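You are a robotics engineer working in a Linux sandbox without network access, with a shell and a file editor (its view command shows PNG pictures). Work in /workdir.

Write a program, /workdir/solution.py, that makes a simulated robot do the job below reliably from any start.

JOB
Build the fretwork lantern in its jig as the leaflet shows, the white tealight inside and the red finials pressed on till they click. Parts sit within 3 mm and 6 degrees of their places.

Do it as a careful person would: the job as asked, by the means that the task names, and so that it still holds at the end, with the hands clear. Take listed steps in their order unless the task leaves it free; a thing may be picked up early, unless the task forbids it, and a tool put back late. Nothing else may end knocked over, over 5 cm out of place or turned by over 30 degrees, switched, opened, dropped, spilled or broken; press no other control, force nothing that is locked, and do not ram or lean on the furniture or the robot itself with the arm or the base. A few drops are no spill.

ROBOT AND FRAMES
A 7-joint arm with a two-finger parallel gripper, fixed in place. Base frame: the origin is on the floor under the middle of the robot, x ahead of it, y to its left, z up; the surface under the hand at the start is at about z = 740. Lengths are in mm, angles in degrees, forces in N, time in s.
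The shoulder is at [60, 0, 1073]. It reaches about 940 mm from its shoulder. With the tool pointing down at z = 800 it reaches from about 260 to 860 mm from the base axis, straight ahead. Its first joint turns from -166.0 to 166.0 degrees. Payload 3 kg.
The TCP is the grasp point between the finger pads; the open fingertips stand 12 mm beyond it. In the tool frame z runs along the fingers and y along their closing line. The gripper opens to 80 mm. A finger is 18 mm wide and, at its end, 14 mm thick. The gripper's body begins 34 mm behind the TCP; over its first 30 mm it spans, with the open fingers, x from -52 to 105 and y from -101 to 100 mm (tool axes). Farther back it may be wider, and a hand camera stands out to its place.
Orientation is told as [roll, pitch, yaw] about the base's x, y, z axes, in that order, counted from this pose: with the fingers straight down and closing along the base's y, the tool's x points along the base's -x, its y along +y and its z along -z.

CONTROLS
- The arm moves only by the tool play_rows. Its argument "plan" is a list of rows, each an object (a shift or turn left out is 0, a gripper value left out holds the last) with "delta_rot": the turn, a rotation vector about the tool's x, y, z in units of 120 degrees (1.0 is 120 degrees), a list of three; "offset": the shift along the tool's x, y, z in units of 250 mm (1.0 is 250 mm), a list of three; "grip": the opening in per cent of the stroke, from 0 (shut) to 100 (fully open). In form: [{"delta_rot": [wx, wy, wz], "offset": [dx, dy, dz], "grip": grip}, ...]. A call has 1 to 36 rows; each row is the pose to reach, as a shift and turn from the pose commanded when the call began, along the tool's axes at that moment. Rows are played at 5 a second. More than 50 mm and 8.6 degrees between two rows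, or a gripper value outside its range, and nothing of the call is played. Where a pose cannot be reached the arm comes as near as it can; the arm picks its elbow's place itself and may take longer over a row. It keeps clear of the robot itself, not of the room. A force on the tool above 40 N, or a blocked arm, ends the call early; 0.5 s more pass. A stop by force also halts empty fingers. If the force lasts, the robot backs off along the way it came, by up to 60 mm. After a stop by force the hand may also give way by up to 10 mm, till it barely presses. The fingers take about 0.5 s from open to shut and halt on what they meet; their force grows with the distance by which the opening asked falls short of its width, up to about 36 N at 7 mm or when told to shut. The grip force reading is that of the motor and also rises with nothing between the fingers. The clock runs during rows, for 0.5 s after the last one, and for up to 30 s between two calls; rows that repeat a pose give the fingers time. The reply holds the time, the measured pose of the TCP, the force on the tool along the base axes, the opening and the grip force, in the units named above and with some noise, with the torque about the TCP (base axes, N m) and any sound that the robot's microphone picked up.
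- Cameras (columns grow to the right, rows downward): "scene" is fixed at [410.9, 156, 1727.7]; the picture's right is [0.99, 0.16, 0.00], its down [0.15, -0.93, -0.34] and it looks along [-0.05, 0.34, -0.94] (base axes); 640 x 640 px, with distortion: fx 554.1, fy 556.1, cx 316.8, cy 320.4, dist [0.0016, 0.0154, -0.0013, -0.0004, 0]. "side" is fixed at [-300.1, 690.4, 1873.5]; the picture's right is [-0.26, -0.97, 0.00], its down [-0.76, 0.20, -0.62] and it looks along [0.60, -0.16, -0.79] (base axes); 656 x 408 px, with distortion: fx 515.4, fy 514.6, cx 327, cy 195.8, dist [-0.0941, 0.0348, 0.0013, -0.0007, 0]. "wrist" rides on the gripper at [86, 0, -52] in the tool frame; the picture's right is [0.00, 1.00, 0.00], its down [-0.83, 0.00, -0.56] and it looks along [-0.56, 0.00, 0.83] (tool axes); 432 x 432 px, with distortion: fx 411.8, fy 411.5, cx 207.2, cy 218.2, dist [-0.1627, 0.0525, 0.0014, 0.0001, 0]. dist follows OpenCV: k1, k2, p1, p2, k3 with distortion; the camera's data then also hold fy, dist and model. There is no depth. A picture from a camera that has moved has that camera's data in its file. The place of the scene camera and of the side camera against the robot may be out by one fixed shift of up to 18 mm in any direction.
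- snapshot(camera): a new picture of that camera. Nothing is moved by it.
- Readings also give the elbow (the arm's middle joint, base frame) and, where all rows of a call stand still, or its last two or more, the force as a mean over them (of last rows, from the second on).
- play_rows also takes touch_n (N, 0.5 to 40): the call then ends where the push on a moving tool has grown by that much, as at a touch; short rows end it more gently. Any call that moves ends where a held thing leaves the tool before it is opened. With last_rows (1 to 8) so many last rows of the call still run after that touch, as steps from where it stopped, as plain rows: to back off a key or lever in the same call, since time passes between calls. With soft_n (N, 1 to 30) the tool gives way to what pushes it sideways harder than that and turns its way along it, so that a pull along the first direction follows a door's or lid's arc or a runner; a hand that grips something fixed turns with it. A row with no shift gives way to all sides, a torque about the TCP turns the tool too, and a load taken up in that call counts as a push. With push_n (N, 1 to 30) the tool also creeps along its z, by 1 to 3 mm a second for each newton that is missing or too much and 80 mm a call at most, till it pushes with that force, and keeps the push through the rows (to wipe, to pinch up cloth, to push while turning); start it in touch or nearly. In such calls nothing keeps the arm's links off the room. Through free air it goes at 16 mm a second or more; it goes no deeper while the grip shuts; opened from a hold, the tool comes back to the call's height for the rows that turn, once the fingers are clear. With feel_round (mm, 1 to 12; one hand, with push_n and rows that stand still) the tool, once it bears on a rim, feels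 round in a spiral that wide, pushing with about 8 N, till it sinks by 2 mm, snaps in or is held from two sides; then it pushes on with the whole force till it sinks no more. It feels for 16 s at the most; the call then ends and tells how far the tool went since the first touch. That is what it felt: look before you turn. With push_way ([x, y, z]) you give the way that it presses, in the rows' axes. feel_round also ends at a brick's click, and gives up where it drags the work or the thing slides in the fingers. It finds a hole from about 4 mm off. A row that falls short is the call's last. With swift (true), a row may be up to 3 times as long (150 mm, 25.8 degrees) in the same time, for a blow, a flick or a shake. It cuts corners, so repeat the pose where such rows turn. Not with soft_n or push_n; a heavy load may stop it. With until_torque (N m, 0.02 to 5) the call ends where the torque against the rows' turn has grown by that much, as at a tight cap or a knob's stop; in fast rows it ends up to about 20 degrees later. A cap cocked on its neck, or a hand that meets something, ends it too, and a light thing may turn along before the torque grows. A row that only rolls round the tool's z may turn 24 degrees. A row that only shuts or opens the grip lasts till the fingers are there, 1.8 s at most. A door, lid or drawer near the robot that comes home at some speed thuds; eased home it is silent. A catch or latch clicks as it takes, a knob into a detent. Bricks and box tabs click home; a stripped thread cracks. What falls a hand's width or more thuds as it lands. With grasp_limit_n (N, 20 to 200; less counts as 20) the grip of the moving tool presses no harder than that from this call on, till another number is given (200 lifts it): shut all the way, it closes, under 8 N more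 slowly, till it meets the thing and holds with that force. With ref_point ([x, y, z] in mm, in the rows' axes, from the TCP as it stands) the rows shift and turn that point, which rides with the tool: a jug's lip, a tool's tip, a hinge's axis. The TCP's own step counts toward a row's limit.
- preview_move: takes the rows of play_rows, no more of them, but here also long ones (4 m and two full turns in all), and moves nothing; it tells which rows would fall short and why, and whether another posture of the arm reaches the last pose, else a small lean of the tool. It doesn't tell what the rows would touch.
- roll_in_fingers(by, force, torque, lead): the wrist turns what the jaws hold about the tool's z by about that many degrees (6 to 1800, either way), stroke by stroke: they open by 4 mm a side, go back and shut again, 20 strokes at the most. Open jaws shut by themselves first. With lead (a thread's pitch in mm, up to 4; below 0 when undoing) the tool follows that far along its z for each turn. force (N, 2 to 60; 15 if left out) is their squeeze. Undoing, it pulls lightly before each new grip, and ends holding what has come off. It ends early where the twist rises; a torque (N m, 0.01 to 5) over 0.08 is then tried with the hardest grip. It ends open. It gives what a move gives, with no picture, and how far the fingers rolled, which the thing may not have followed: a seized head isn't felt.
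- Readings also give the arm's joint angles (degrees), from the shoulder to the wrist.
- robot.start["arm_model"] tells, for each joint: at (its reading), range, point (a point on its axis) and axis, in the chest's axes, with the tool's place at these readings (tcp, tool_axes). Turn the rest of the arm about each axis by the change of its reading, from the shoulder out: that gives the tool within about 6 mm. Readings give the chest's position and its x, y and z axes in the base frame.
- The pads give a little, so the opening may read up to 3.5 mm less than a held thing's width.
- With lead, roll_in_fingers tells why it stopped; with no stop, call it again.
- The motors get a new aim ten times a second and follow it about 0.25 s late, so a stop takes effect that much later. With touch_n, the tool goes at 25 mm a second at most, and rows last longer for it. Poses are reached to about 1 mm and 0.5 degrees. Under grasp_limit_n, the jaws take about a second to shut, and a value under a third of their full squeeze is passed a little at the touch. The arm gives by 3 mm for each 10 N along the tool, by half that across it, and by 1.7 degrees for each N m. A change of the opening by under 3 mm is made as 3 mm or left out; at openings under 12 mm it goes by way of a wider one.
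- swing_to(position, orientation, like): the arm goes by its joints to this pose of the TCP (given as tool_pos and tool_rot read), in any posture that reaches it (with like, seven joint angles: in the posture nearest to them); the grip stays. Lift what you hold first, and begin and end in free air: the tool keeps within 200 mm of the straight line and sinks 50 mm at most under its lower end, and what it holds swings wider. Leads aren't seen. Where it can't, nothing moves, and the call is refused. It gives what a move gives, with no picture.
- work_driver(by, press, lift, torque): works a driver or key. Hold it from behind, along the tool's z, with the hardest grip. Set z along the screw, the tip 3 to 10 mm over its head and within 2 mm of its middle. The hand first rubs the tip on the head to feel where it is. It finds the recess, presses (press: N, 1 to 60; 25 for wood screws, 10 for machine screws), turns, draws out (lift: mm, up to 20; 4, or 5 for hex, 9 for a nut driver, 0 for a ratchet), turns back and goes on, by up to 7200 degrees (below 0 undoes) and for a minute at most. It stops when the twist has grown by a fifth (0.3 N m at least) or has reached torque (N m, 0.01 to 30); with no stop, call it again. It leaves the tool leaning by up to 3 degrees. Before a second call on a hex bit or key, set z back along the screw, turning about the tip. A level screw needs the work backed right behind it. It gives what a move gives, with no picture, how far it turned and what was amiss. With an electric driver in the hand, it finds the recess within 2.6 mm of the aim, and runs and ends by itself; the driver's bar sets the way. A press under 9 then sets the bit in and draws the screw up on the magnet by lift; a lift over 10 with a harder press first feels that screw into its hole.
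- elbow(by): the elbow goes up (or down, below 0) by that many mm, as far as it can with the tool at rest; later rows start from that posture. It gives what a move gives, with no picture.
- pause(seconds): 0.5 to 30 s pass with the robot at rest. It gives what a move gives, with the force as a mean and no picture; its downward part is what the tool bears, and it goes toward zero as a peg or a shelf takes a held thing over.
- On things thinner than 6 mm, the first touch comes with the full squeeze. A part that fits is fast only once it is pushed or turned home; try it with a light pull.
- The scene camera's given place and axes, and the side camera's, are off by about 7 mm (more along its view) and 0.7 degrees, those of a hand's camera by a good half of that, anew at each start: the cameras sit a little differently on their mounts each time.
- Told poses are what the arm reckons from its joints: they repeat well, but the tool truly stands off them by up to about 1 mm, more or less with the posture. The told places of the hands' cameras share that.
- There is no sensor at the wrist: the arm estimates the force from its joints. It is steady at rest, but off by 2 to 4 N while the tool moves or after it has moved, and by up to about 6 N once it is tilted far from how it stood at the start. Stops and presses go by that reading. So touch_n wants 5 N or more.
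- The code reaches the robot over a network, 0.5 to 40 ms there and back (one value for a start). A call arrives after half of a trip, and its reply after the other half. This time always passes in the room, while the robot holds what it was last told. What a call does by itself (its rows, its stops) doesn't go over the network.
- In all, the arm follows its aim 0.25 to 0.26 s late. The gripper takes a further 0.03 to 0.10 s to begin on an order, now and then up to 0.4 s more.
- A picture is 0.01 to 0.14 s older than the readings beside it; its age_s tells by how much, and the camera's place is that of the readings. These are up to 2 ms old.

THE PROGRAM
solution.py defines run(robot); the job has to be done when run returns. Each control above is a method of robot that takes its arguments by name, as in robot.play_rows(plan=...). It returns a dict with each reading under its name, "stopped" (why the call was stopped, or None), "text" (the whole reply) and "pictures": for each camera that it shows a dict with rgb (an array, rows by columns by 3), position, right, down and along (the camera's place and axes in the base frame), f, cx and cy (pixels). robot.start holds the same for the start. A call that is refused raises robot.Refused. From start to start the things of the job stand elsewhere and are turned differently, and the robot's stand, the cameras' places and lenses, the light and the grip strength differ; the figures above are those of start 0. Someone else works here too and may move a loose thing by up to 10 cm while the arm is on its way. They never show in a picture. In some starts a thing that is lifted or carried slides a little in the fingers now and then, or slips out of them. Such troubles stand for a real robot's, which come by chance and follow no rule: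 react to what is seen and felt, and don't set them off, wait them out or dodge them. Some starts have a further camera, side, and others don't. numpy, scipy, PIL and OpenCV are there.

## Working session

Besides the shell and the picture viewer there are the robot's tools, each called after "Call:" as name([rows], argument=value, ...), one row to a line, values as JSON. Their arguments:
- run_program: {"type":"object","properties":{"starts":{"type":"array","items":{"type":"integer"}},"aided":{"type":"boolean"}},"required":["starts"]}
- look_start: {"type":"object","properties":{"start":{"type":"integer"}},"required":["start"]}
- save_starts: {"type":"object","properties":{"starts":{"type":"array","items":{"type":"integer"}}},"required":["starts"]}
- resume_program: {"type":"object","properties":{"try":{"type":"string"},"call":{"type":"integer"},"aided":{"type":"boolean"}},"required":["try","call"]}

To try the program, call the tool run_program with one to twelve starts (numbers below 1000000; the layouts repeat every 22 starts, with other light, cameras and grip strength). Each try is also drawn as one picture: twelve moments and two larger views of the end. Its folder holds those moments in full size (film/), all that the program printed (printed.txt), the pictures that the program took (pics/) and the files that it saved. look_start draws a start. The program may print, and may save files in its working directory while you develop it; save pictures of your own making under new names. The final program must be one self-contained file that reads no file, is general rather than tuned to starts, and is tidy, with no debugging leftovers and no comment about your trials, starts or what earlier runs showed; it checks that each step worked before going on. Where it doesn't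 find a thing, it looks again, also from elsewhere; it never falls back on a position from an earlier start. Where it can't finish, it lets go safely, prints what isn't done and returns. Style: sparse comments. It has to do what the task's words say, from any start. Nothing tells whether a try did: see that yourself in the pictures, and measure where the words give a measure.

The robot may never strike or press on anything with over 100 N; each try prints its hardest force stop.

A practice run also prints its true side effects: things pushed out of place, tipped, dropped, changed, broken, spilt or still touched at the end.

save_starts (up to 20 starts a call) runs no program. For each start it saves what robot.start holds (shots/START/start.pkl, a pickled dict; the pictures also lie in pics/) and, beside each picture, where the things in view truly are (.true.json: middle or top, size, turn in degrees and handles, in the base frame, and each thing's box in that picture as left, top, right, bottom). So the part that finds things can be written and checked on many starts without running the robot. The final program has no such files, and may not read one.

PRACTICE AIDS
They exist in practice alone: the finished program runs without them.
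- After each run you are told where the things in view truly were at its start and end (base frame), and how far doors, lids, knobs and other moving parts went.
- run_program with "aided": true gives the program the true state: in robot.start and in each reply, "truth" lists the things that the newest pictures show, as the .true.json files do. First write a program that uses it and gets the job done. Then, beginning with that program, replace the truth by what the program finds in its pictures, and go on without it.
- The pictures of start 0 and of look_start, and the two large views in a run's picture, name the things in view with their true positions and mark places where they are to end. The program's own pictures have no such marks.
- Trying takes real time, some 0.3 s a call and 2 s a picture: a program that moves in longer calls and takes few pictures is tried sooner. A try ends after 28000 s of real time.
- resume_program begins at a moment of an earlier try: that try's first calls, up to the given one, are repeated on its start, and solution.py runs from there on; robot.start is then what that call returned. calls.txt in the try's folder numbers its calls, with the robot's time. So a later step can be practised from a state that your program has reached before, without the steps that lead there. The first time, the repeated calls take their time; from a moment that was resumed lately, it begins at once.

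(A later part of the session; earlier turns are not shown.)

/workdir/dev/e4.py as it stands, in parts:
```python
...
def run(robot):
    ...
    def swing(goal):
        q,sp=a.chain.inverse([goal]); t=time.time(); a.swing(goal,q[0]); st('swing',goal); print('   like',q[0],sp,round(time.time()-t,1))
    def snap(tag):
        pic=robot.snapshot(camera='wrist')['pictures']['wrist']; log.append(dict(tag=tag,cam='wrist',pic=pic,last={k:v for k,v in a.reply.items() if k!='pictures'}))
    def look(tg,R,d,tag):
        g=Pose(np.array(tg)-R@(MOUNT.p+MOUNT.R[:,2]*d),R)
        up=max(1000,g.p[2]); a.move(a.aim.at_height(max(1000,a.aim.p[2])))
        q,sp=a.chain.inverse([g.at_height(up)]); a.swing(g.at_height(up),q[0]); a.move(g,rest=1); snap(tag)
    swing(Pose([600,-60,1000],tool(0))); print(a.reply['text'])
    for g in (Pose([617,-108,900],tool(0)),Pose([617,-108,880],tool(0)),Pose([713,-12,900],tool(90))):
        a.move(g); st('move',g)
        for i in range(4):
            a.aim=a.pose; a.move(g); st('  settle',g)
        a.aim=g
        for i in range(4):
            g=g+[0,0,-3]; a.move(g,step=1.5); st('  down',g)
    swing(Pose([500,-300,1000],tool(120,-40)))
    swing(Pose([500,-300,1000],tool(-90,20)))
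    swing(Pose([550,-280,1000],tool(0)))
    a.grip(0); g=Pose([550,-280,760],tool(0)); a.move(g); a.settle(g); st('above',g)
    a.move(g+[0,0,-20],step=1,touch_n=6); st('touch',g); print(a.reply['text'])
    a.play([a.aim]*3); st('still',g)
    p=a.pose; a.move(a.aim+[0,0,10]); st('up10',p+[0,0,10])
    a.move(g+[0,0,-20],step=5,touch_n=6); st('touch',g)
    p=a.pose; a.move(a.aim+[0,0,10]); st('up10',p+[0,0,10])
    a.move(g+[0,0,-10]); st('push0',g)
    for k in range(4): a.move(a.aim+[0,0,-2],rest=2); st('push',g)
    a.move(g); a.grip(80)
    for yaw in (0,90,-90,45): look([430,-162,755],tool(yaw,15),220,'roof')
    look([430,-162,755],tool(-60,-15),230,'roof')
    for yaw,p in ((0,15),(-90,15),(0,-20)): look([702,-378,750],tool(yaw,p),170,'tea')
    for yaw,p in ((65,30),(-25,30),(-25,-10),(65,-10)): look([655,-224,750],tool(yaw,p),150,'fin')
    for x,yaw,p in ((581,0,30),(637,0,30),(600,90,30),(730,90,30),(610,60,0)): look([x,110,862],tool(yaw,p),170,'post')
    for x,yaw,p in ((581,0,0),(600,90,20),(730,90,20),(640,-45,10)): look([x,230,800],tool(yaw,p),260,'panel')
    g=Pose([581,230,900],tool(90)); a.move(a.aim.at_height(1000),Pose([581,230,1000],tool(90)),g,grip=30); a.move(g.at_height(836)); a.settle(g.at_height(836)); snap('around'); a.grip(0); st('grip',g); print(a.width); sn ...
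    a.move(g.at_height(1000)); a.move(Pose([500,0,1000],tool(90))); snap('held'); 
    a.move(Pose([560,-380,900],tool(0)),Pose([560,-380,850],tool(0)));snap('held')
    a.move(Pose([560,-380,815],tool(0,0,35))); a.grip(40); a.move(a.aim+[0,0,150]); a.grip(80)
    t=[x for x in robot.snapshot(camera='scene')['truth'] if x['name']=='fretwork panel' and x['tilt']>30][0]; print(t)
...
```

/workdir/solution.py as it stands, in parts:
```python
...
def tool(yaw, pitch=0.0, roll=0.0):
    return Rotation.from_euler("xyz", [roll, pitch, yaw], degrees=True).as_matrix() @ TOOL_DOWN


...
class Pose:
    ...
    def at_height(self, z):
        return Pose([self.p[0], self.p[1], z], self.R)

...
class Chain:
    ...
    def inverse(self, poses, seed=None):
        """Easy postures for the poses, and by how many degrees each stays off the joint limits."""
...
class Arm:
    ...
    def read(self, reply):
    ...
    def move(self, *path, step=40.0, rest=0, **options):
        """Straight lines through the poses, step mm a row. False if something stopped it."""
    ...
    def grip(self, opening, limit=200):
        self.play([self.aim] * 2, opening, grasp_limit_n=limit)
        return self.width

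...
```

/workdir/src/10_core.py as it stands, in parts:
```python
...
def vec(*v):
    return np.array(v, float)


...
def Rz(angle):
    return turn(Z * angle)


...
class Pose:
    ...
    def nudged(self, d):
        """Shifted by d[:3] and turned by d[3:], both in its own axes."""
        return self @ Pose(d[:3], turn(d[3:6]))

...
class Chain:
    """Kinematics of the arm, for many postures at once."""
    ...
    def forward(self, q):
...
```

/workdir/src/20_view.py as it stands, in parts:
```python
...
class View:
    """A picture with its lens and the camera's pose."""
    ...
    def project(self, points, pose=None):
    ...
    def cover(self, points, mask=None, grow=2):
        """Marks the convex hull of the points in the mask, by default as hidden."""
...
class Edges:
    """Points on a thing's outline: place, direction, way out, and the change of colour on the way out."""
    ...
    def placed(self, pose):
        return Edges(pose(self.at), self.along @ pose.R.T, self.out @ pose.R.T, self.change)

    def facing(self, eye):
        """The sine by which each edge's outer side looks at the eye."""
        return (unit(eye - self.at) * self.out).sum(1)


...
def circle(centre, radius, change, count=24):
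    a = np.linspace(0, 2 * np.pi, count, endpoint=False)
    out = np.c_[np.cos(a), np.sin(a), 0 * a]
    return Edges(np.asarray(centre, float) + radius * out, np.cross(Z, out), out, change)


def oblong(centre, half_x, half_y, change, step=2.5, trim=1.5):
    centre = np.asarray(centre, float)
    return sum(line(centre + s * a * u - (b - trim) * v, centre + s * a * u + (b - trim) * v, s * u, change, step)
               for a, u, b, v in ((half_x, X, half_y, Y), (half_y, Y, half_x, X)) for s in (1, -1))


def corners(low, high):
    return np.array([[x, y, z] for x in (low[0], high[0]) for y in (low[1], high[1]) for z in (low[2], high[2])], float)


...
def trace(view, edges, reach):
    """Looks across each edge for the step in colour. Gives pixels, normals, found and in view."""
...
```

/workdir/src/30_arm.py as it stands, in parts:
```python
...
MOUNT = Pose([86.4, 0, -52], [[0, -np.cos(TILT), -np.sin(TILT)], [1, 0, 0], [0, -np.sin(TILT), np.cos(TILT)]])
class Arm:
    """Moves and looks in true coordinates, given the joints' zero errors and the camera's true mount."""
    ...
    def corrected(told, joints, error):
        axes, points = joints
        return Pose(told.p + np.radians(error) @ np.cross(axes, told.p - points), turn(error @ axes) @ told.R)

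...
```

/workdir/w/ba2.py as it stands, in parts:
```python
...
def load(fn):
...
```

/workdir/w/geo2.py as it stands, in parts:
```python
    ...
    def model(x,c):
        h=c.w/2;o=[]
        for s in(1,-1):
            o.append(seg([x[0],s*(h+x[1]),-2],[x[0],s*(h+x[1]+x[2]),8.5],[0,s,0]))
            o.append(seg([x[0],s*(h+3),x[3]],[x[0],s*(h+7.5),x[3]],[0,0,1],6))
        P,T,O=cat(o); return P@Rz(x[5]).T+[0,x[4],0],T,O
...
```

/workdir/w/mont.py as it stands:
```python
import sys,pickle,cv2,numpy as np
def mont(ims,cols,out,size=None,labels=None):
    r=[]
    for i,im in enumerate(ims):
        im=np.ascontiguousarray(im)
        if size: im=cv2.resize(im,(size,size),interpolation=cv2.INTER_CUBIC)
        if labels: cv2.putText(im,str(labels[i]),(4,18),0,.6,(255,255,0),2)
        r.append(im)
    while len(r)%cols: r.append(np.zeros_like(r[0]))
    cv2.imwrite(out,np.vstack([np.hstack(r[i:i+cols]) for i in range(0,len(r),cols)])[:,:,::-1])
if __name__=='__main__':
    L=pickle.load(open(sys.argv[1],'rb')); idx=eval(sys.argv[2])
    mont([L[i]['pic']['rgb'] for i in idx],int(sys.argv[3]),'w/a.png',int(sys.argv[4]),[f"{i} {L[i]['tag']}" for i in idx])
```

```bash
cd /workdir; head -62 runs/006_start7/printed.txt | cut -c1-330; tail -8 runs/006_start7/calls.txt
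```

```text
swing err [0.1 0.8 0. ] [0. 0. 0.] q [ -1.4   4.   -5.  124.7   0.4  51.4  -6.6] F [-0.4  1.   0.5] t 2.5 None
   like [ -6.33   3.98  -0.   124.7   -0.    51.32  -6.33] [49.3] 0.7
clock: 2.5
tool_pos: [600.1, -59.2, 1000.0]
tool_rot: [0.0, 0.0, 0.0]
contact_force: [-0.4, 1.0, 0.5]
wrist_torque: [-0.17, -0.25, -0.19]
width: 80.1
grasp_force: 0.1
joint angles: [-1.4, 4.0, -5.0, 124.7, 0.4, 51.4, -6.6]
elbow: [163.9, -10.1, 1383.1]
chest position: [-0.2, -0.0, 1073.1]
chest axes: [[1.0, 0.0, 0.0], [0.0, 1.0, 0.0], [0.0, 0.0, 1.0]]
move err [-0.5  0.3  0.2] [ 0.1  0.1 -0. ] q [ -8.9  17.   -2.  123.5   1.   39.6 -11.6] F [-0.4  1.8  0.8] t 3.8 None
  settle err [ 0.5 -0.7  0.1] [0. 0. 0.] q [ -9.   17.1  -2.1 123.3   1.   39.6 -11.7] F [-1.2  1.6  1.1] t 4.5 None
  settle err [-0.7 -0.6  0.2] [0. 0. 0.] q [ -9.   17.   -2.1 123.5   1.   39.5 -11.7] F [-0.4  1.5  0.3] t 6.0 None
  settle err [ 0.6  0.4 -0.9] [0. 0. 0.] q [ -8.9  17.2  -2.  123.3   1.   39.5 -11.6] F [-1.3  0.9  0.7] t 6.7 None
  settle err [ 0.3 -0.8  0.2] [0. 0. 0.] q [ -9.   17.1  -2.1 123.3   1.   39.6 -11.7] F [-1.3  0.6 -0.3] t 7.4 None
  down err [ 0.5 -0.6  0.5] [0. 0. 0.] q [ -9.   17.4  -2.1 123.3   1.   39.3 -11.7] F [-1.2  0.8  0.5] t 8.3 None
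  down err [ 0.1 -0.5  0.3] [0. 0. 0.] q [ -9.   17.7  -2.1 123.5   1.   38.8 -11.7] F [-0.9  0.1  1.1] t 9.4 None
  down err [-0.2 -0.5  0.3] [0. 0. 0.] q [ -9.   18.1  -2.  123.5   1.   38.5 -11.7] F [-1.3  0.2  1.9] t 10.3 None
  down err [ 0.  -0.5  0.6] [0. 0. 0.] q [ -9.   18.4  -2.  123.6   1.1  38.1 -11.7] F [-0.7  0.1  1.9] t 11.2 None
move err [-0.1 -0.7  0.5] [0. 0. 0.] q [ -9.   19.3  -2.  123.6   1.1  37.1 -11.8] F [-0.1  0.1  2.8] t 11.9 None
  settle err [ 0.2  0.4 -0.5] [0. 0. 0.] q [ -8.9  19.4  -2.  123.6   1.1  37.  -11.7] F [-0.2  0.   2.4] t 12.7 None
  settle err [ 0.  -0.5  0.7] [0. 0. 0.] q [ -9.   19.3  -2.  123.6   1.1  37.1 -11.8] F [-0.9  0.4  1.9] t 13.4 None
  settle err [ 0.1  0.8 -0.7] [0.  0.1 0. ] q [ -8.9  19.4  -2.  123.7   1.1  37.  -11.6] F [-0.5 -0.1  2. ] t 14.1 None
  settle err [ 0.  -0.6  0.5] [0. 0. 0.] q [ -9.   19.3  -2.  123.6   1.1  37.1 -11.8] F [-0.5  0.2  1.3] t 14.8 None
  down err [-0.2 -0.3  0.5] [0. 0. 0.] q [ -9.   19.6  -2.  123.7   1.1  36.8 -11.8] F [-0.5  0.5  2. ] t 15.7 None
  down err [-0.4 -0.2  0.6] [0. 0. 0.] q [ -9.   19.9  -2.  123.7   1.2  36.4 -11.8] F [-1.2  0.4  2.7] t 16.6 None
  down err [ 0.  -0.3  0.3] [0. 0. 0.] q [ -9.   20.3  -2.  123.7   1.2  36.  -11.8] F [-1.2 -0.8  2.5] t 17.6 None
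  down err [ 0.1 -0.3  0.6] [0. 0. 0.] q [ -9.   20.7  -2.  123.7   1.2  35.7 -11.8] F [-1.4 -0.9  3. ] t 18.5 None
move err [ 0.2 -1.   0.8] [-0.3 -0.2  0.1] q [-14.5  30.3  14.8 103.3 -10.5  47.5 -84.6] F [-2.1 -0.8  0.3] t 21.4 None
  settle err [-0.8  0.5 -0.3] [ 0.3 -0.3 -0. ] q [-14.7  30.2  15.1 103.7  -9.9  47.1 -84.8] F [-1.9 -0.9  1.2] t 22.1 None
  settle err [ 0.3  0.7 -0.5] [-0.2  0.3 -0. ] q [-14.3  30.6  14.8 102.8 -10.4  48.1 -84.5] F [-0.9 -0.8  1.9] t 22.9 None
  settle err [ 0.1 -0.7  0.7] [-0.2  0.3 -0. ] q [-14.5  30.5  14.9 102.9 -10.3  48.2 -84.6] F [-0.3 -0.7  1.3] t 23.6 None
  settle err [ 0.2  0.5 -0.4] [ 0.3 -0.3 -0. ] q [-14.7  30.3  15.1 103.4  -9.9  47.3 -84.8] F [-1.1 -1.8  1.7] t 24.3 None
  down err [0.1 0.2 0.1] [ 0.3 -0.3 -0. ] q [-14.7  30.6  15.  103.4 -10.   47.  -84.8] F [-1.2 -1.7  1.9] t 25.2 None
  down err [ 0.4  0.1 -0.6] [ 0.3 -0.3 -0. ] q [-14.6  31.   14.9 103.5 -10.2  46.6 -84.7] F [ 0.1 -1.4  1.8] t 26.1 None
  down err [ 0.2 -0.1  0.5] [ 0.3 -0.3 -0. ] q [-14.6  31.2  14.9 103.5 -10.2  46.4 -84.7] F [-0.3 -1.6  2.5] t 27.1 None
  down err [ 0.4  0.2 -0.4] [ 0.3 -0.3 -0. ] q [-14.5  31.5  14.8 103.5 -10.3  46.  -84.6] F [ 0.6 -1.8  2.2] t 28.0 None
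swing err [-0.6  0.2  0.1] [0.09 0.05 0.1 ] q [ -41.3   25.1    1.9   93.6   12.5   99.3 -161.5] F [-1.2  1.3  0.9] t 30.5 None
   like [ -40.27   25.14    0.79   93.51   12.88   99.25 -161.75] [47.25] 1.0
swing err [-0.4  0.1  0.1] [-0.1  -0.09  0.17] q [-36.5   8.8  -2.8 116.8  17.   68.3  42.2] F [ 0.3 -0.1 -0.5] t 36.0 None
   like [-39.69   8.89   0.52 116.63  16.5   68.27  42.84] [57.37] 1.3
swing err [ 0.   0.  -0.3] [-0.1 -0.1 -0. ] q [-32.9   7.2   3.3 120.5  -0.6  52.1 -29.3] F [-1.8 -0.9  0.5] t 38.5 None
   like [-29.73   7.31  -0.   120.31  -0.    52.39 -29.73] [53.69] 1.0
above err [-0.4  0.   0.1] [-0.1 -0.4 -0. ] q [-29.6  34.5  -0.1 122.2   0.5  22.8 -30.1] F [-0.6  1.2  1. ] t 45.5 None
touch err [-0.5  0.2 -8. ] [-0.1 -0.4 -0. ] q [-29.6  35.7  -0.1 121.8   0.5  22.1 -30.2] F [-0.7  1.6  1.8] t 48.2 stopped in row 11: the force on the tool changed by as much as was asked; the commanded pose now lies on the row's line, as far along as the tool got
clock: 48.2
tool_pos: [549.5, -279.8, 752.0]
tool_rot: [-0.1, -0.4, 0.0]
contact_force: [-0.7, 1.6, 1.8]
wrist_torque: [0.03, -0.09, -0.1]
width: 0.0
grasp_force: 32.3
joint angles: [-29.6, 35.7, -0.1, 121.8, 0.5, 22.1, -30.2]
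elbow: [277.8, -123.9, 1281.2]
joints allow a turn about the tool's z of: [190.0, -220.0]
chest position: [-0.2, -0.0, 1073.1]
chest axes: [[1.0, 0.0, 0.0], [0.0, 1.0, 0.0], [0.0, 0.0, 1.0]]
stopped in row 11: the force on the tool changed by as much as was asked; the commanded pose now lies on the row's line, as far along as the tool got
still err [-0.5  0.2 -8. ] [-0.1 -0.4 -0. ] q [-29.6  35.7  -0.1 121.9   0.5  22.  -30.2] F [-0.6  1.3  1.6] t 49.3 None
64 80.1 s swing_to
65 81.4 s play_rows
66 81.4 s snapshot
67 82.6 s play_rows
68 85.9 s swing_to
69 87.5 s play_rows
70 87.5 s snapshot
71 88.8 s play_rows
```

```bash
cd /workdir; python3 - <<'E'
s=open('dev/e4.py').read()
i=s.index("    swing(Pose([600,-60,1000]"); j=s.index("    for yaw in (0,90,-90,45)")
s=s[:i]+'''    swing(Pose([600,-60,1000],tool(0)))
    g=Pose([617,-108,880],tool(0)); a.move(g)
    for ax in (Y,X,Z):
        out=[]
        for k in list(range(0,14))+list(range(14,-1,-1)):
            a.move(g+ax*k*.25); out.append(np.r_[k*.25,a.pose.p-g.p])
        print(np.array(out).T.round(1))
'''+s[j:]
s=s.replace("a.swing(g.at_height(up),q[0]); a.move(g,rest=1); snap(tag)","\n        if sp[0]<3: print('skip',tag); return\n        a.swing(g.at_height(up),q[0]); a.move(g,rest=1); snap(tag)").replace("; \n","\n")
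s=s.replace("((0,15),(-90,15),(0,-20))","((0,0),(-90,15),(60,15),(0,-20))")
open('dev/e4.py','w').write(s)
E
cat src/[123]*.py dev/e4.py > solution.py
```

```text
(no output)
```

Call:
run_program(starts=[7], aided=true)

```text
start 7: the program ran to its end; ended at 217 s after 209 calls; force stops 0; side effects: none; picture: runs/007_start7/film.png
truly, at the start (base frame, mm): white tealight middle [702.0, -378.0, 748.0], turned 68.0 degrees; lantern roof middle [430.0, -162.0, 755.0], turned 3.0 degrees; grooved post middle [581.0, 110.0, 815.0], turned -90.0 degrees; fretwork panel middle [581.0, 230.0, 794.0], turned -90.0 degrees; grooved post middle [637.0, 110.0, 815.0], turned 0.0 degrees; fretwork panel middle [637.0, 230.0, 794.0], turned -90.0 degrees; grooved post middle [693.0, 110.0, 815.0], turned 0.0 degrees; fretwork panel middle [693.0, 230.0, 794.0], turned -90.0 degrees; grooved post middle [749.0, 110.0, 815.0], turned -90.0 degrees; fretwork panel middle [749.0, 230.0, 794.0], turned -90.0 degrees; red finial middle [655.0, -224.0, 750.0], turned 65.0 degrees; red finial middle [790.0, 52.0, 750.0], turned 34.0 degrees; red finial middle [539.0, -426.0, 750.0], turned 59.0 degrees; red finial middle [773.0, -141.0, 750.0], turned -12.0 degrees; lantern base middle [665.0, -60.0, 751.0], turned -90.0 degrees
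truly, at the end (base frame, mm): white tealight middle [702.0, -378.0, 748.0], turned 68.0 degrees; lantern roof middle [430.0, -162.0, 755.0], turned 3.0 degrees; grooved post middle [581.0, 110.0, 815.0], turned -90.0 degrees; fretwork panel middle [562.0, -369.0, 742.0], turned -179.0 degrees; grooved post middle [637.0, 110.0, 815.0], turned 0.0 degrees; fretwork panel middle [637.0, 230.0, 794.0], turned -90.0 degrees; grooved post middle [693.0, 110.0, 815.0], turned 0.0 degrees; fretwork panel middle [693.0, 230.0, 794.0], turned -90.0 degrees; grooved post middle [749.0, 110.0, 815.0], turned -90.0 degrees; fretwork panel middle [749.0, 230.0, 794.0], turned -90.0 degrees; red finial middle [655.0, -224.0, 750.0], turned 65.0 degrees; red finial middle [790.0, 52.0, 750.0], turned 34.0 degrees; red finial middle [540.0, -429.0, 750.0], turned -45.0 degrees; red finial middle [773.0, -141.0, 750.0], turned -12.0 degrees; long pine arm middle [675.0, -520.0, 751.0], turned 0.0 degrees; short pine arm middle [675.0, -600.0, 751.0], turned 0.0 degrees
swing err [0.1 0.8 0. ] [0. 0. 0.] q [ -1.4   4.   -5.  124.7   0.4  51.4  -6.6] F [-0.4  1.   0.5] t 2.5 None
   like [ -6.33   3.98  -0.   124.7   -0.    51.32  -6.33] [49.3] 0.7
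[[ 0.   0.2  0.5  0.8  1.   1.2  1.5  1.8  2.   2.2  2.5  2.8  3.   3.2  3.5  3.2  3.   2.8  2.5  2.2  2.   1.8  1.5  1.2  1.   0.8  0.5  0.2  0. ]
 [ 0.1  0.1  0.1 -0.1 -0.1 -0.1 -0.1 -0.1  0.2  0.2  0.2  0.2  0.2  0.2  0.2  0.2  0.2  0.2  0.2  0.2  0.2  0.2  0.1  0.1  0.1  0.1  0.1  0.   0. ]
 [-1.1 -1.  -1.   0.  -0.1 -0.1 -0.1 -0.1  1.   0.9  0.9  0.9  0.9  1.9  1.8  1.8  1.8  0.9  1.   1.   0.9  1.   0.   0.1  0.1  0.1  0.1 -0.9 -0.8]
 [ 0.2  0.3  0.3  0.2  0.2  0.2  0.2  0.2  0.2  0.2  0.2  0.2  0.2  0.2  0.2  0.2  0.2  0.4  0.4  0.4  0.4  0.4  0.3  0.3  0.3  0.3  0.3  0.5  0.5]]
[[ 0.   0.2  0.5  0.8  1.   1.2  1.5  1.8  2.   2.2  2.5  2.8  3.   3.2  3.5  3.2  3.   2.8  2.5  2.2  2.   1.8  1.5  1.2  1.   0.8  0.5  0.2  0. ]
 [ 0.   0.   0.   0.8  0.7  0.8  0.8  0.7  2.   1.9  2.   2.   2.   3.1  3.1  3.1  3.1  1.7  1.8  1.8  1.8  1.8  1.4  1.4  1.4  0.6  0.6  0.6  0.6]
 [-0.8 -0.8 -0.8 -0.8 -0.8 -0.8 -0.8 -0.8 -1.  -1.  -1.  -1.  -1.  -1.1 -1.1 -1.1 -1.1 -0.9 -0.9 -0.9 -0.9 -0.9 -0.8 -0.8 -0.8 -0.8 -0.8 -0.8 -0.8]
 [ 0.5  0.5  0.5  0.3  0.3  0.3  0.3  0.3  0.2  0.2  0.2  0.2  0.2  0.1  0.1  0.1  0.1  0.4  0.4  0.4  0.4  0.4  0.1  0.   0.   0.  -0.1 -0.1 -0.1]]
[[ 0.   0.2  0.5  0.8  1.   1.2  1.5  1.8  2.   2.2  2.5  2.8  3.   3.2  3.5  3.2  3.   2.8  2.5  2.2  2.   1.8  1.5  1.2  1.   0.8  0.5  0.2  0. ]
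 [ 0.6  0.6  0.6 -0.1  0.   0.2  0.1  0.1  0.1  0.1  0.  -0.1 -0.1 -0.1 -0.1 -0.1 -0.1 -0.1 -0.1 -0.1 -0.1 -0.1 -0.1 -0.1 -0.1 -0.2 -0.2 -0.2 -0.2]
 [-0.8 -0.8 -0.8 -0.6 -0.6 -0.6 -0.6 -0.6 -0.6 -0.6 -0.6 -0.6 -0.6 -0.6 -0.6 -0.6 -0.6 -0.6 -0.6 -0.6 -0.8 -0.8 -0.8 -0.8 -0.8 -0.2 -0.2 -0.2 -0.2]
 [ 0.   0.  -0.1  0.2  0.3  1.5  1.3  1.3  1.4  1.4  2.4  2.2  2.2  2.3  2.3  2.3  2.3  2.3  2.3  2.3  1.2  1.4  1.4  1.4  1.4  0.1  0.3  0.3  0.2]]
grip err [ -0.1   0.2 -64.4] [0. 0. 0.] q [ 13.4  25.4  10.1 122.9  -8.2  32.3 -60.5] F [-0.6  1.1  0.9] t 191.1 None
3.5
{'name': 'fretwork panel', 'centre': [562.0, -369.0, 742.0], 'size': [85.0, 4.0, 100.0], 'yaw': -179.0, 'tilt': 90, 'foot_top_z': [740.0, 744.0]}
```

```bash
cd /workdir; python3 -c "
import pickle
print([(i,l['tag']) for i,l in enumerate(pickle.load(open('runs/007_start7/log.pkl','rb')))])"; python3 w/mont.py runs/007_start7/log.pkl "[5,8,13,15,18,22,24,26,28]" 3 540
```

```text
[(0, 'roof'), (1, 'roof'), (2, 'roof'), (3, 'roof'), (4, 'roof'), (5, 'tea'), (6, 'tea'), (7, 'tea'), (8, 'tea'), (9, 'fin'), (10, 'fin'), (11, 'fin'), (12, 'fin'), (13, 'post'), (14, 'post'), (15, 'post'), (16, 'post'), (17, 'post'), (18, 'panel'), (19, 'panel'), (20, 'panel'), (21, 'panel'), (22, 'around'), (23, 'held'), (24, 'held'), (25, 'held'), (26, 'lying'), (27, 'lying'), (28, 'lying')]
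```

View /workdir/w/a.png

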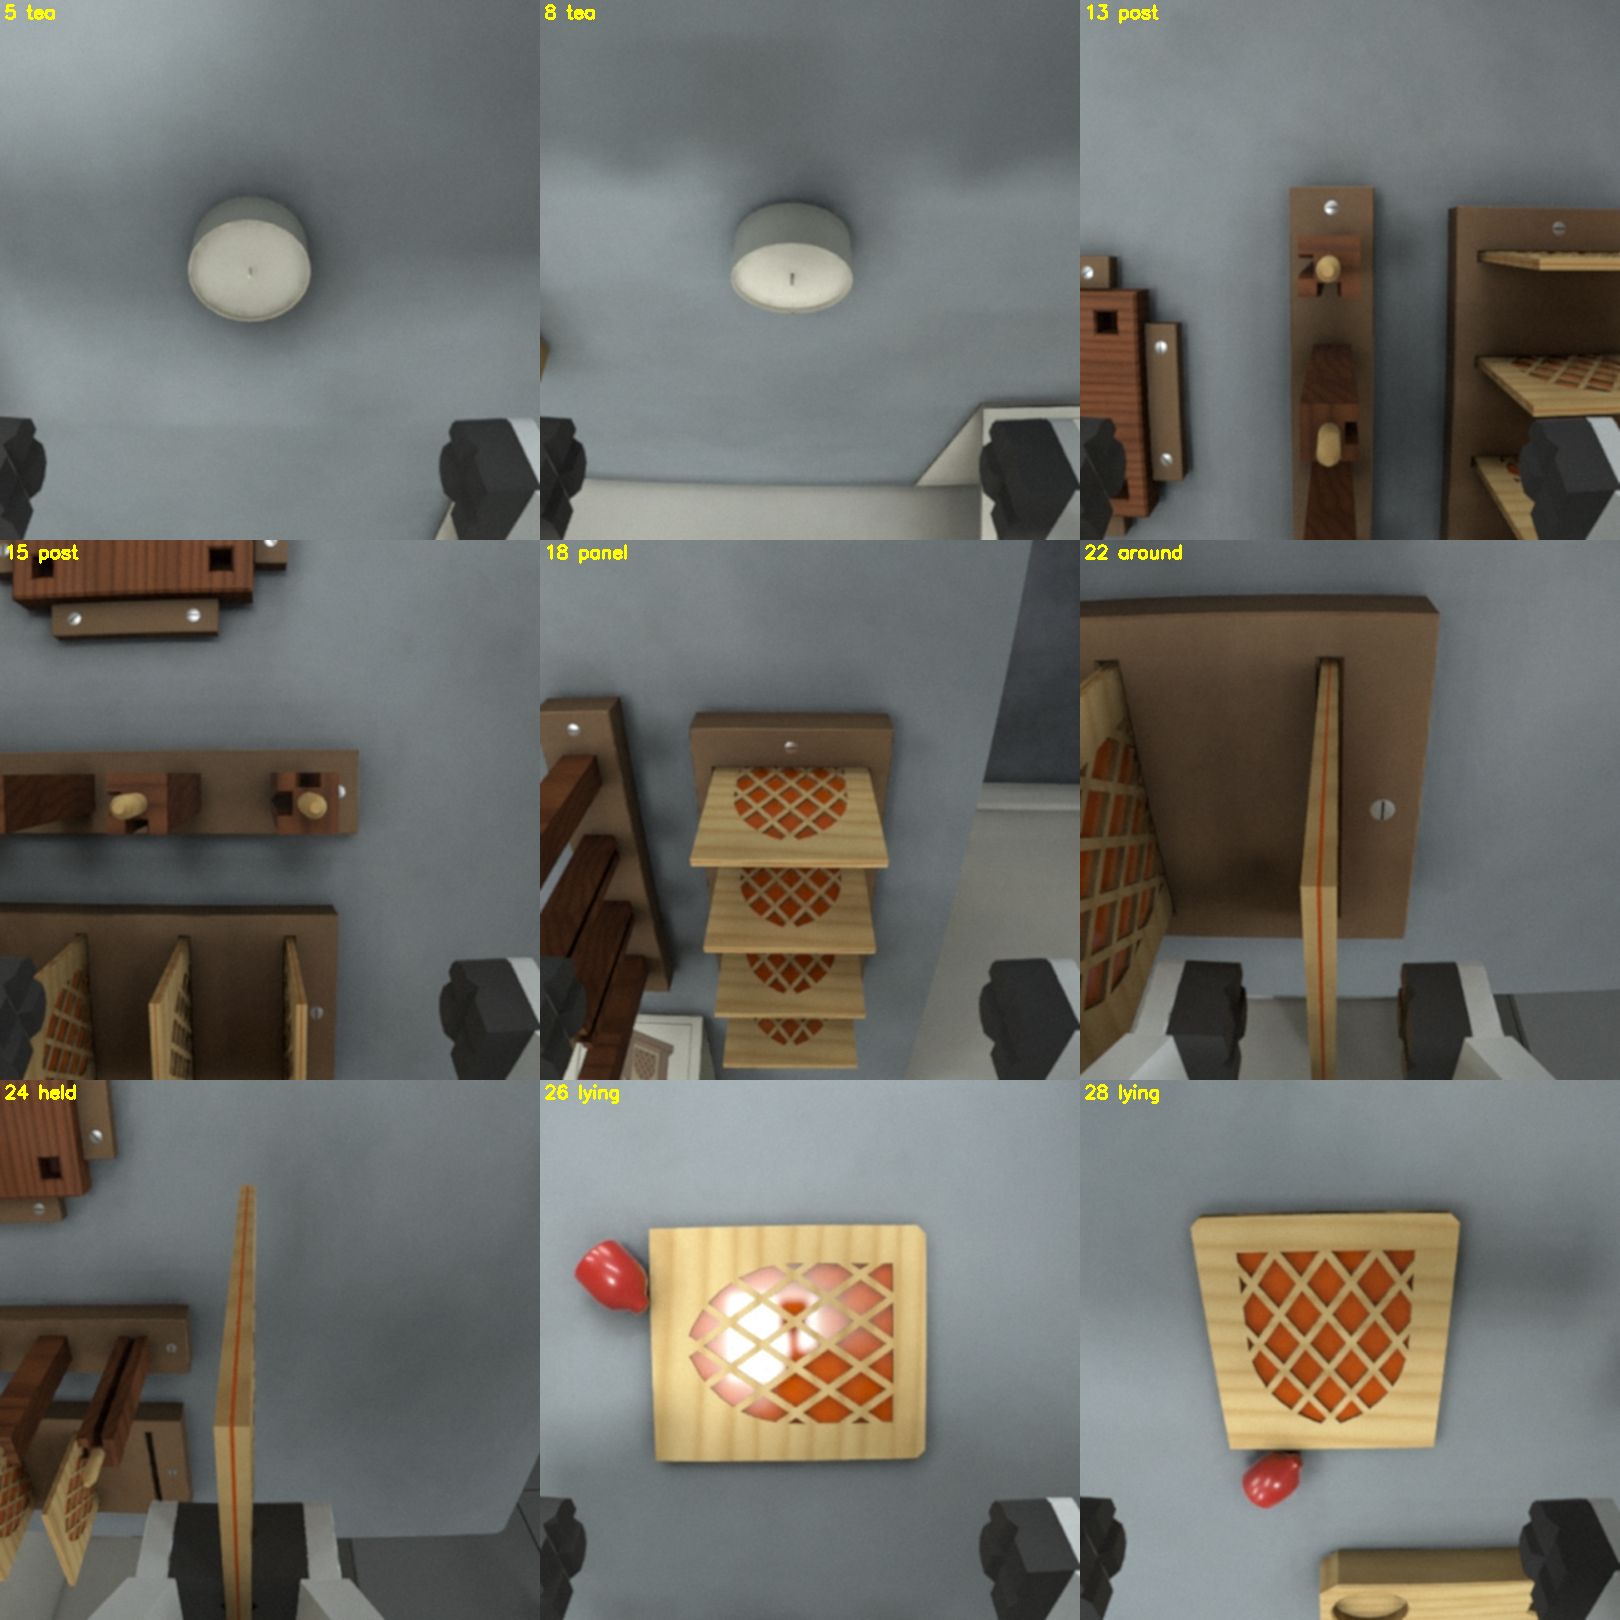

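```bash
cd /workdir; cat > w/env.py <<'E'
import glob,pickle,sys,os
import numpy as np
np.set_printoptions(suppress=True,precision=2,linewidth=180)
for _f in sorted(glob.glob('/workdir/src/*.py')): exec(compile(open(_f).read(),_f,'exec'))
from mont import mont
def ortho(v,o,ex,ey,w,h,res,grid=0):
    A,B=np.meshgrid(np.arange(-w,w+1e-6,res),np.arange(-h,h+1e-6,res))
    uv=v.project(np.array(o,float)+A[...,None]*ex+B[...,None]*ey).astype(np.float32)
    im=cv2.remap(v.rgb,uv[...,0],uv[...,1],cv2.INTER_CUBIC)
    if grid:
        g=(np.abs((A+grid/2)%grid-grid/2)<res/2+1e-6)&(np.abs((B+grid/2)%grid-grid/2)<res*2.5)|(np.abs((B+grid/2)%grid-grid/2)<res/2+1e-6)&(np.abs((A+grid/2)%grid-grid/2)<res*2.5)
        im[g]=(0,255,255)
    return im
E
cat > w/meas.py <<'E'
from env import *
st=pickle.load(open('shots/7/start.pkl','rb')); ch=Chain(st)
mount=MOUNT.nudged(vec(2.81,2.69,4.41,-.01,.34,-.35)); je=vec(0,-.04,-.03,-.07,-.03,.08,0)
def mk(l):
    v=View(l['pic']); told=Pose(l['last']['tool_pos'],v.pose.R@MOUNT.R.T); j=[a[0] for a in ch.forward(l['last']['joint angles'])[2:]]
    v.hand=Arm.corrected(told,j,je); v.pose=v.hand@mount
    for side in (1,-1):
        inner=side*(l['last']['width']/2-1.5); v.cover(v.hand(corners([-10,inner,-12],[10,inner+side*17,11])))
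    return v
V=[mk(l) for l in pickle.load(open('runs/007_start7/log.pkl','rb'))]
VB=[mk(l) for l in pickle.load(open('runs/005_start7/log.pkl','rb'))][:26]
def free(views,model,x,reaches=(6,3,2,1.5,1.5)):
    x=np.array(x,float)
    for reach in reaches:
        M=[]
        for v in views:
            e,m=model(x,v); f,n,ok,_=trace(v,e,reach); M.append((v,f,n,ok&m))
        r=least_squares(lambda x:np.concatenate([((v.project(model(x,v)[0].at)-f)*n).sum(1)[ok] for v,f,n,ok in M]),x,loss='cauchy',f_scale=.4); x=r.x
    return x,np.median(np.abs(r.fun)).round(2),len(r.fun)
WOOD=(-1,0,.8); ANY=(0,0,0)
def sq(c,h,z,yaw,ch,n=30,hy=None):
    hy=hy or h
    e=oblong([0,0,0],50,50,ch,step=100/n,trim=8); e=Edges(e.at*vec(h/50,hy/50,1),e.along,e.out,e.change); return e.placed(Pose([c[0],c[1],z],Rz(yaw)))
def away(e,v,t=-.02): return e,e.facing(v.pose.p)<t
def toward(e,v,t=.02): return e,e.facing(v.pose.p)>t
def allv(e,v): return e,np.ones(len(e),bool)
if __name__=='__main__':
    print('roof top away',free(V[:5],lambda x,v:away(sq(x,x[2],x[3],x[4],WOOD),v),[430,-162,65,748,3]))
    print('roof bottom toward',free(V[:5],lambda x,v:toward(sq(x,x[2],740,x[3],WOOD),v,.1),[430,-162,65,3]))
    print('roof holes',free(V[:5],lambda x,v:allv(sum(circle(Pose([x[0],x[1],x[3]],Rz(x[4]))([i*x[5],j*x[5],0]),x[2],(1,0,0),16) for i in(1,-1) for j in (1,-1)),v),[430,-162,4,748,3,48]))
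    print('chimney inner',free(V[:5],lambda x,v:toward(circle([x[0],x[1],x[3]],x[2],(1,0,-.3),48),v,-2),[430,-162,16,770]))
    print('chimney outer',free(V[:5],lambda x,v:allv(circle([x[0],x[1],770],x[2],ANY,48),v),[430,-162,21.5],(3,2,1.5)))
    print('tea top',free(V[5:9],lambda x,v:allv(circle([x[0],x[1],x[3]],x[2],(-1,-1,-.5),48),v),[702,-378,19,755]))
    print('base away',free(VB,lambda x,v:away(sq(x,x[2],x[3],x[4],(-1,0,.7)),v),[665,-60,65,762,0]))
    print('base away lum',free(VB,lambda x,v:away(sq(x,x[2],x[3],x[4],ANY),v),[665,-60,65,762,0],(3,2,1.5)))
    print('socket',free(VB,lambda x,v:allv(sum(sq(Pose([x[0],x[1],0],Rz(x[4]))([i*x[5],j*x[5],0]),x[2],x[3],x[4],(1,0,0),5) for i in(1,-1) for j in (1,-1)),v),[665,-60,6.5,761,0,48]))
    print('screws',free(VB,lambda x,v:allv(sum(circle(Pose([x[0],x[1],x[3]],Rz(x[4]))([i*a,j*b,0]),x[2],(.7,0,-1),16) for i in(1,-1) for j in (1,-1) for a,b in((x[5],x[6]),(x[6],x[5]))),v),[665,-60,3.5,752,0,75,33]))
    W=V[13:23]+VB
    for p in([556,110,762],[774,110,762],[561,230,762],[769,230,762]): print('rack screw',free(W,lambda x,v:allv(circle(x[:3],3.5,(.7,0,-1),16),v),p,(7,4,2,1.5)))
    print('postrack',free(W,lambda x,v:away(sq(x,x[2],x[3],0,(-1,0,1),hy=x[4]),v),[665,110,122,762,20],(8,5,3,2)))
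    print('panelrack',free(W,lambda x,v:away(sq(x,x[2],x[3],0,(-1,0,1),hy=x[4]),v),[665,230,116,762,58],(8,5,3,2)))
    ims=[ortho(V[13],[581,110,862],X,-Y,16,16,.08,4),ortho(V[15],[581,110,862],X,-Y,16,16,.08,4),ortho(V[14],[637,110,862],X,-Y,16,16,.08,4),
      ortho(V[10],[655,-224,750],Rz(65)@X,-Rz(65)@Y,16,16,.08,4),
      ortho(V[18],[581,110,872],Y,-Z,16,16,.08,4),ortho(V[17],[581,110,872],Rz(60)@Y,-Z,16,16,.08,4),
      ortho(V[26],[562+42,-369+45,744],X,-Y,16,16,.08,4),ortho(VB[1],[617,-108,762],X,-Y,16,16,.08,4)]
    mont(ims,4,'w/a.png')
E
python3 w/meas.py
```

```text
roof top away (array([ 430.31, -161.7 ,   64.86,  748.28,    2.68]), np.float64(0.22), 390)
roof bottom toward (array([ 5577.92, -2107.57,  4659.81,     6.66]), np.float64(nan), 0)
roof holes (array([ 430.42, -161.73,    3.96,  749.58,    2.59,   48.01]), np.float64(0.26), 320)
chimney inner (array([ 430.53, -161.68,   16.74,  769.85]), np.float64(0.2), 240)
chimney outer (array([ 430.51, -161.73,   22.01]), np.float64(0.4), 168)
tea top (array([ 701.74, -377.91,   19.15,  757.02]), np.float64(0.31), 186)
base away (array([664.41, -60.18,  64.47, 760.79,  -0.06]), np.float64(0.26), 1844)
base away lum (array([664.49, -60.28,  63.99, 761.78,  -0.14]), np.float64(0.44), 1793)
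socket (array([664.88, -60.13,   6.3 , 760.95,   0.04,  48.  ]), np.float64(0.29), 2072)
screws (array([665.  , -60.01,   3.56, 752.05,  -0.02,  74.78,  32.88]), np.float64(0.2), 3148)
rack screw (array([555.91, 109.94, 761.94]), np.float64(0.26), 201)
rack screw (array([774.01, 110.01, 762.19]), np.float64(0.24), 169)
rack screw (array([565.85, 229.85, 764.14]), np.float64(0.21), 111)
rack screw (array([764.34, 229.88, 764.18]), np.float64(0.11), 41)
postrack (array([665.06, 110.01, 119.98, 761.33,  21.99]), np.float64(0.22), 901)
panelrack (array([665.03, 229.9 , 110.  , 763.32,  54.79]), np.float64(0.19), 399)
numpy/_core/fromnumeric.py:3860: RuntimeWarning: Mean of empty slice.
  return _methods._mean(a, axis=axis, dtype=dtype,
numpy/_core/_methods.py:144: RuntimeWarning: invalid value encountered in scalar divide
  ret = ret.dtype.type(ret / rcount)
```

View /workdir/w/a.png

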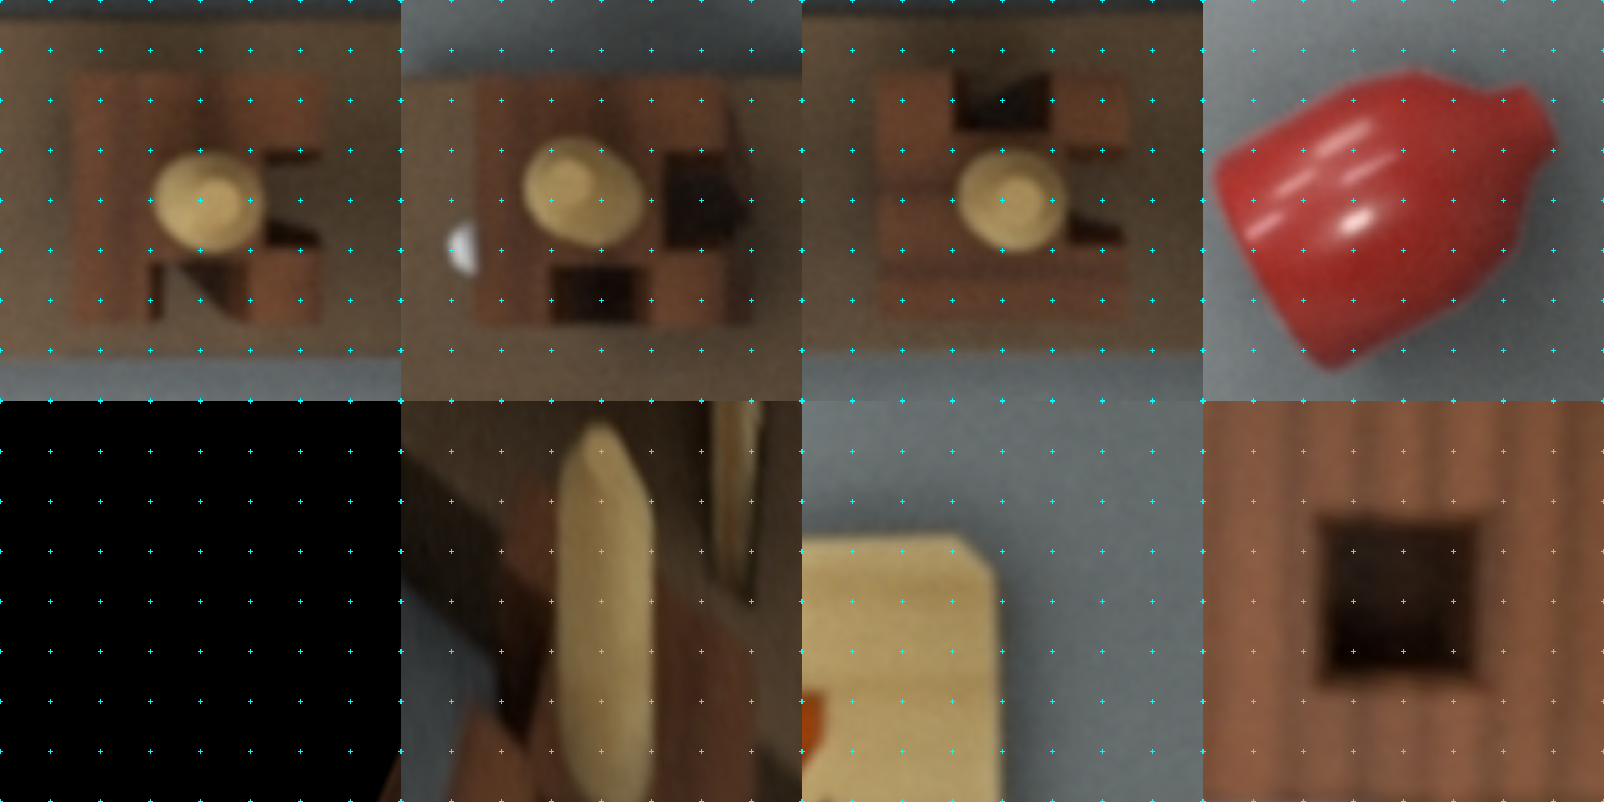

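```bash
cd /workdir; cat > dev/e5.py <<'E'

import pickle,time
np.set_printoptions(suppress=True,precision=2,linewidth=200)
def run(robot):
    a=Arm(robot); log=[]
    def swing(goal):
        q,sp=a.chain.inverse([goal]); print(q,sp); a.swing(goal,q[0])
    for R in (np.array([Y,Z,X]).T,np.array([Z,-Y,X]).T):
        swing(Pose([760,40,1250],R)); a.grip(30)
        log.append(dict(pic=robot.snapshot(camera='scene')['pictures']['scene'],last={k:v for k,v in a.reply.items() if k!='pictures'}))
    pickle.dump(log,open('log.pkl','wb'))
    for pitch in (30,40,45,50,55,60,-20,-30):
        g=Pose([560,-250,900],tool(60,pitch)); swing(g); a.move(g.at_height(815)); a.move(g.at_height(735),step=3,touch_n=7); print('pitch',pitch,a.pose.p,a.force,a.reply['wrist_torque']); a.move(g)
E
cat src/[123]*.py dev/e5.py > solution.py
```

```text
(no output)
```

Call:
run_program(starts=[18])

```text
start 18: the program ran to its end; ended at 85 s after 38 calls; force stops 0; side effects: none; picture: runs/008_start18/film.png
truly, at the start (base frame, mm): white tealight middle [798.0, -177.0, 748.0], turned 65.0 degrees; lantern roof middle [412.0, -223.0, 755.0], turned -176.0 degrees; grooved post middle [581.0, 110.0, 815.0], turned -90.0 degrees; fretwork panel middle [581.0, 230.0, 794.0], turned -90.0 degrees; grooved post middle [637.0, 110.0, 815.0], turned 0.0 degrees; fretwork panel middle [637.0, 230.0, 794.0], turned -90.0 degrees; grooved post middle [693.0, 110.0, 815.0], turned 0.0 degrees; fretwork panel middle [693.0, 230.0, 794.0], turned -90.0 degrees; grooved post middle [749.0, 110.0, 815.0], turned -90.0 degrees; fretwork panel middle [749.0, 230.0, 794.0], turned -90.0 degrees; red finial middle [797.0, -455.0, 750.0], turned -17.0 degrees; red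 finial middle [648.0, -353.0, 750.0], turned -58.0 degrees; red finial middle [636.0, -222.0, 750.0], turned -108.0 degrees; red finial middle [723.0, -424.0, 750.0], turned -146.0 degrees
truly, at the end (base frame, mm): white tealight middle [798.0, -177.0, 748.0], turned 65.0 degrees; lantern roof middle [412.0, -223.0, 755.0], turned -176.0 degrees; grooved post middle [581.0, 110.0, 815.0], turned -90.0 degrees; fretwork panel middle [581.0, 230.0, 794.0], turned -90.0 degrees; grooved post middle [637.0, 110.0, 815.0], turned 0.0 degrees; fretwork panel middle [637.0, 230.0, 794.0], turned -90.0 degrees; grooved post middle [693.0, 110.0, 815.0], turned 0.0 degrees; fretwork panel middle [693.0, 230.0, 794.0], turned -90.0 degrees; grooved post middle [749.0, 110.0, 815.0], turned -90.0 degrees; fretwork panel middle [749.0, 230.0, 794.0], turned -90.0 degrees; red finial middle [797.0, -455.0, 750.0], turned -17.0 degrees; red finial middle [648.0, -353.0, 750.0], turned -58.0 degrees; red finial middle [636.0, -222.0, 750.0], turned -108.0 degrees; red finial middle [723.0, -424.0, 750.0], turned -146.0 degrees; lantern base middle [665.0, -60.0, 751.0], turned -90.0 degrees; long pine arm middle [675.0, -520.0, 751.0], turned 0.0 degrees
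[[ 13.72   3.99 -10.87 104.62 164.    18.71 -97.54]] [-1.]
[[   9.06   13.48   -3.77  119.22    7.94  -33.   -184.95]] [-1.]
solution.py:403: UserWarning: Gimbal lock detected. Setting third angle to zero since it is not possible to uniquely determine all angles.
  swing(Pose([760,40,1250],R)); a.grip(30)
[[-16.84  19.51  -2.73 119.92 -36.8   52.86 -53.61]] [54.08]
pitch 30 [ 560.3 -250.2  756.3] [-0.7  0.2  2.8] [0.26, -0.13, -0.06]
[[-13.38  22.13  -3.2  117.24 -44.33  60.52 -47.02]] [56.76]
pitch 40 [ 559.9 -249.7  756.1] [-0.6 -0.5  2.3] [0.31, -0.12, 0.15]
[[-11.66  23.7   -3.44 115.83 -47.44  64.55 -44.38]] [58.17]
pitch 45 [ 560.4 -249.9  755.9] [-0.3 -0.3  1.5] [0.14, -0.09, 0.12]
[[ -9.98  25.45  -3.68 114.37 -50.21  68.65 -42.11]] [59.63]
pitch 50 [ 560.5 -250.6  755.6] [-0.8  0.5  2.8] [0.18, -0.19, 0.18]
[[ -8.36  27.35  -3.93 112.88 -52.7   72.79 -40.16]] [61.12]
pitch 55 [ 561.4 -250.6  757.6] [-0.4 -0.2  1.4] [0.11, -0.15, 0.13]
[[ -6.8   29.4   -4.21 111.35 -54.96  76.94 -38.49]] [62.65]
pitch 60 [ 560.1 -250.   763.2] [-1.3 -0.7  3.2] [0.47, -0.32, 0.02]
[[ -32.82   16.81    2.27  124.03   28.94   43.19 -112.63]] [49.97]
pitch -20 [ 559.9 -250.5  755.6] [-0.1  0.9  1.2] [-0.06, -0.03, 0.07]
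[[ -36.09   18.26    2.86  122.34   40.06   48.98 -122.74]] [51.66]
pitch -30 [ 560.3 -250.1  756.2] [1.  0.2 0.6] [-0.15, -0.03, 0.16]
```

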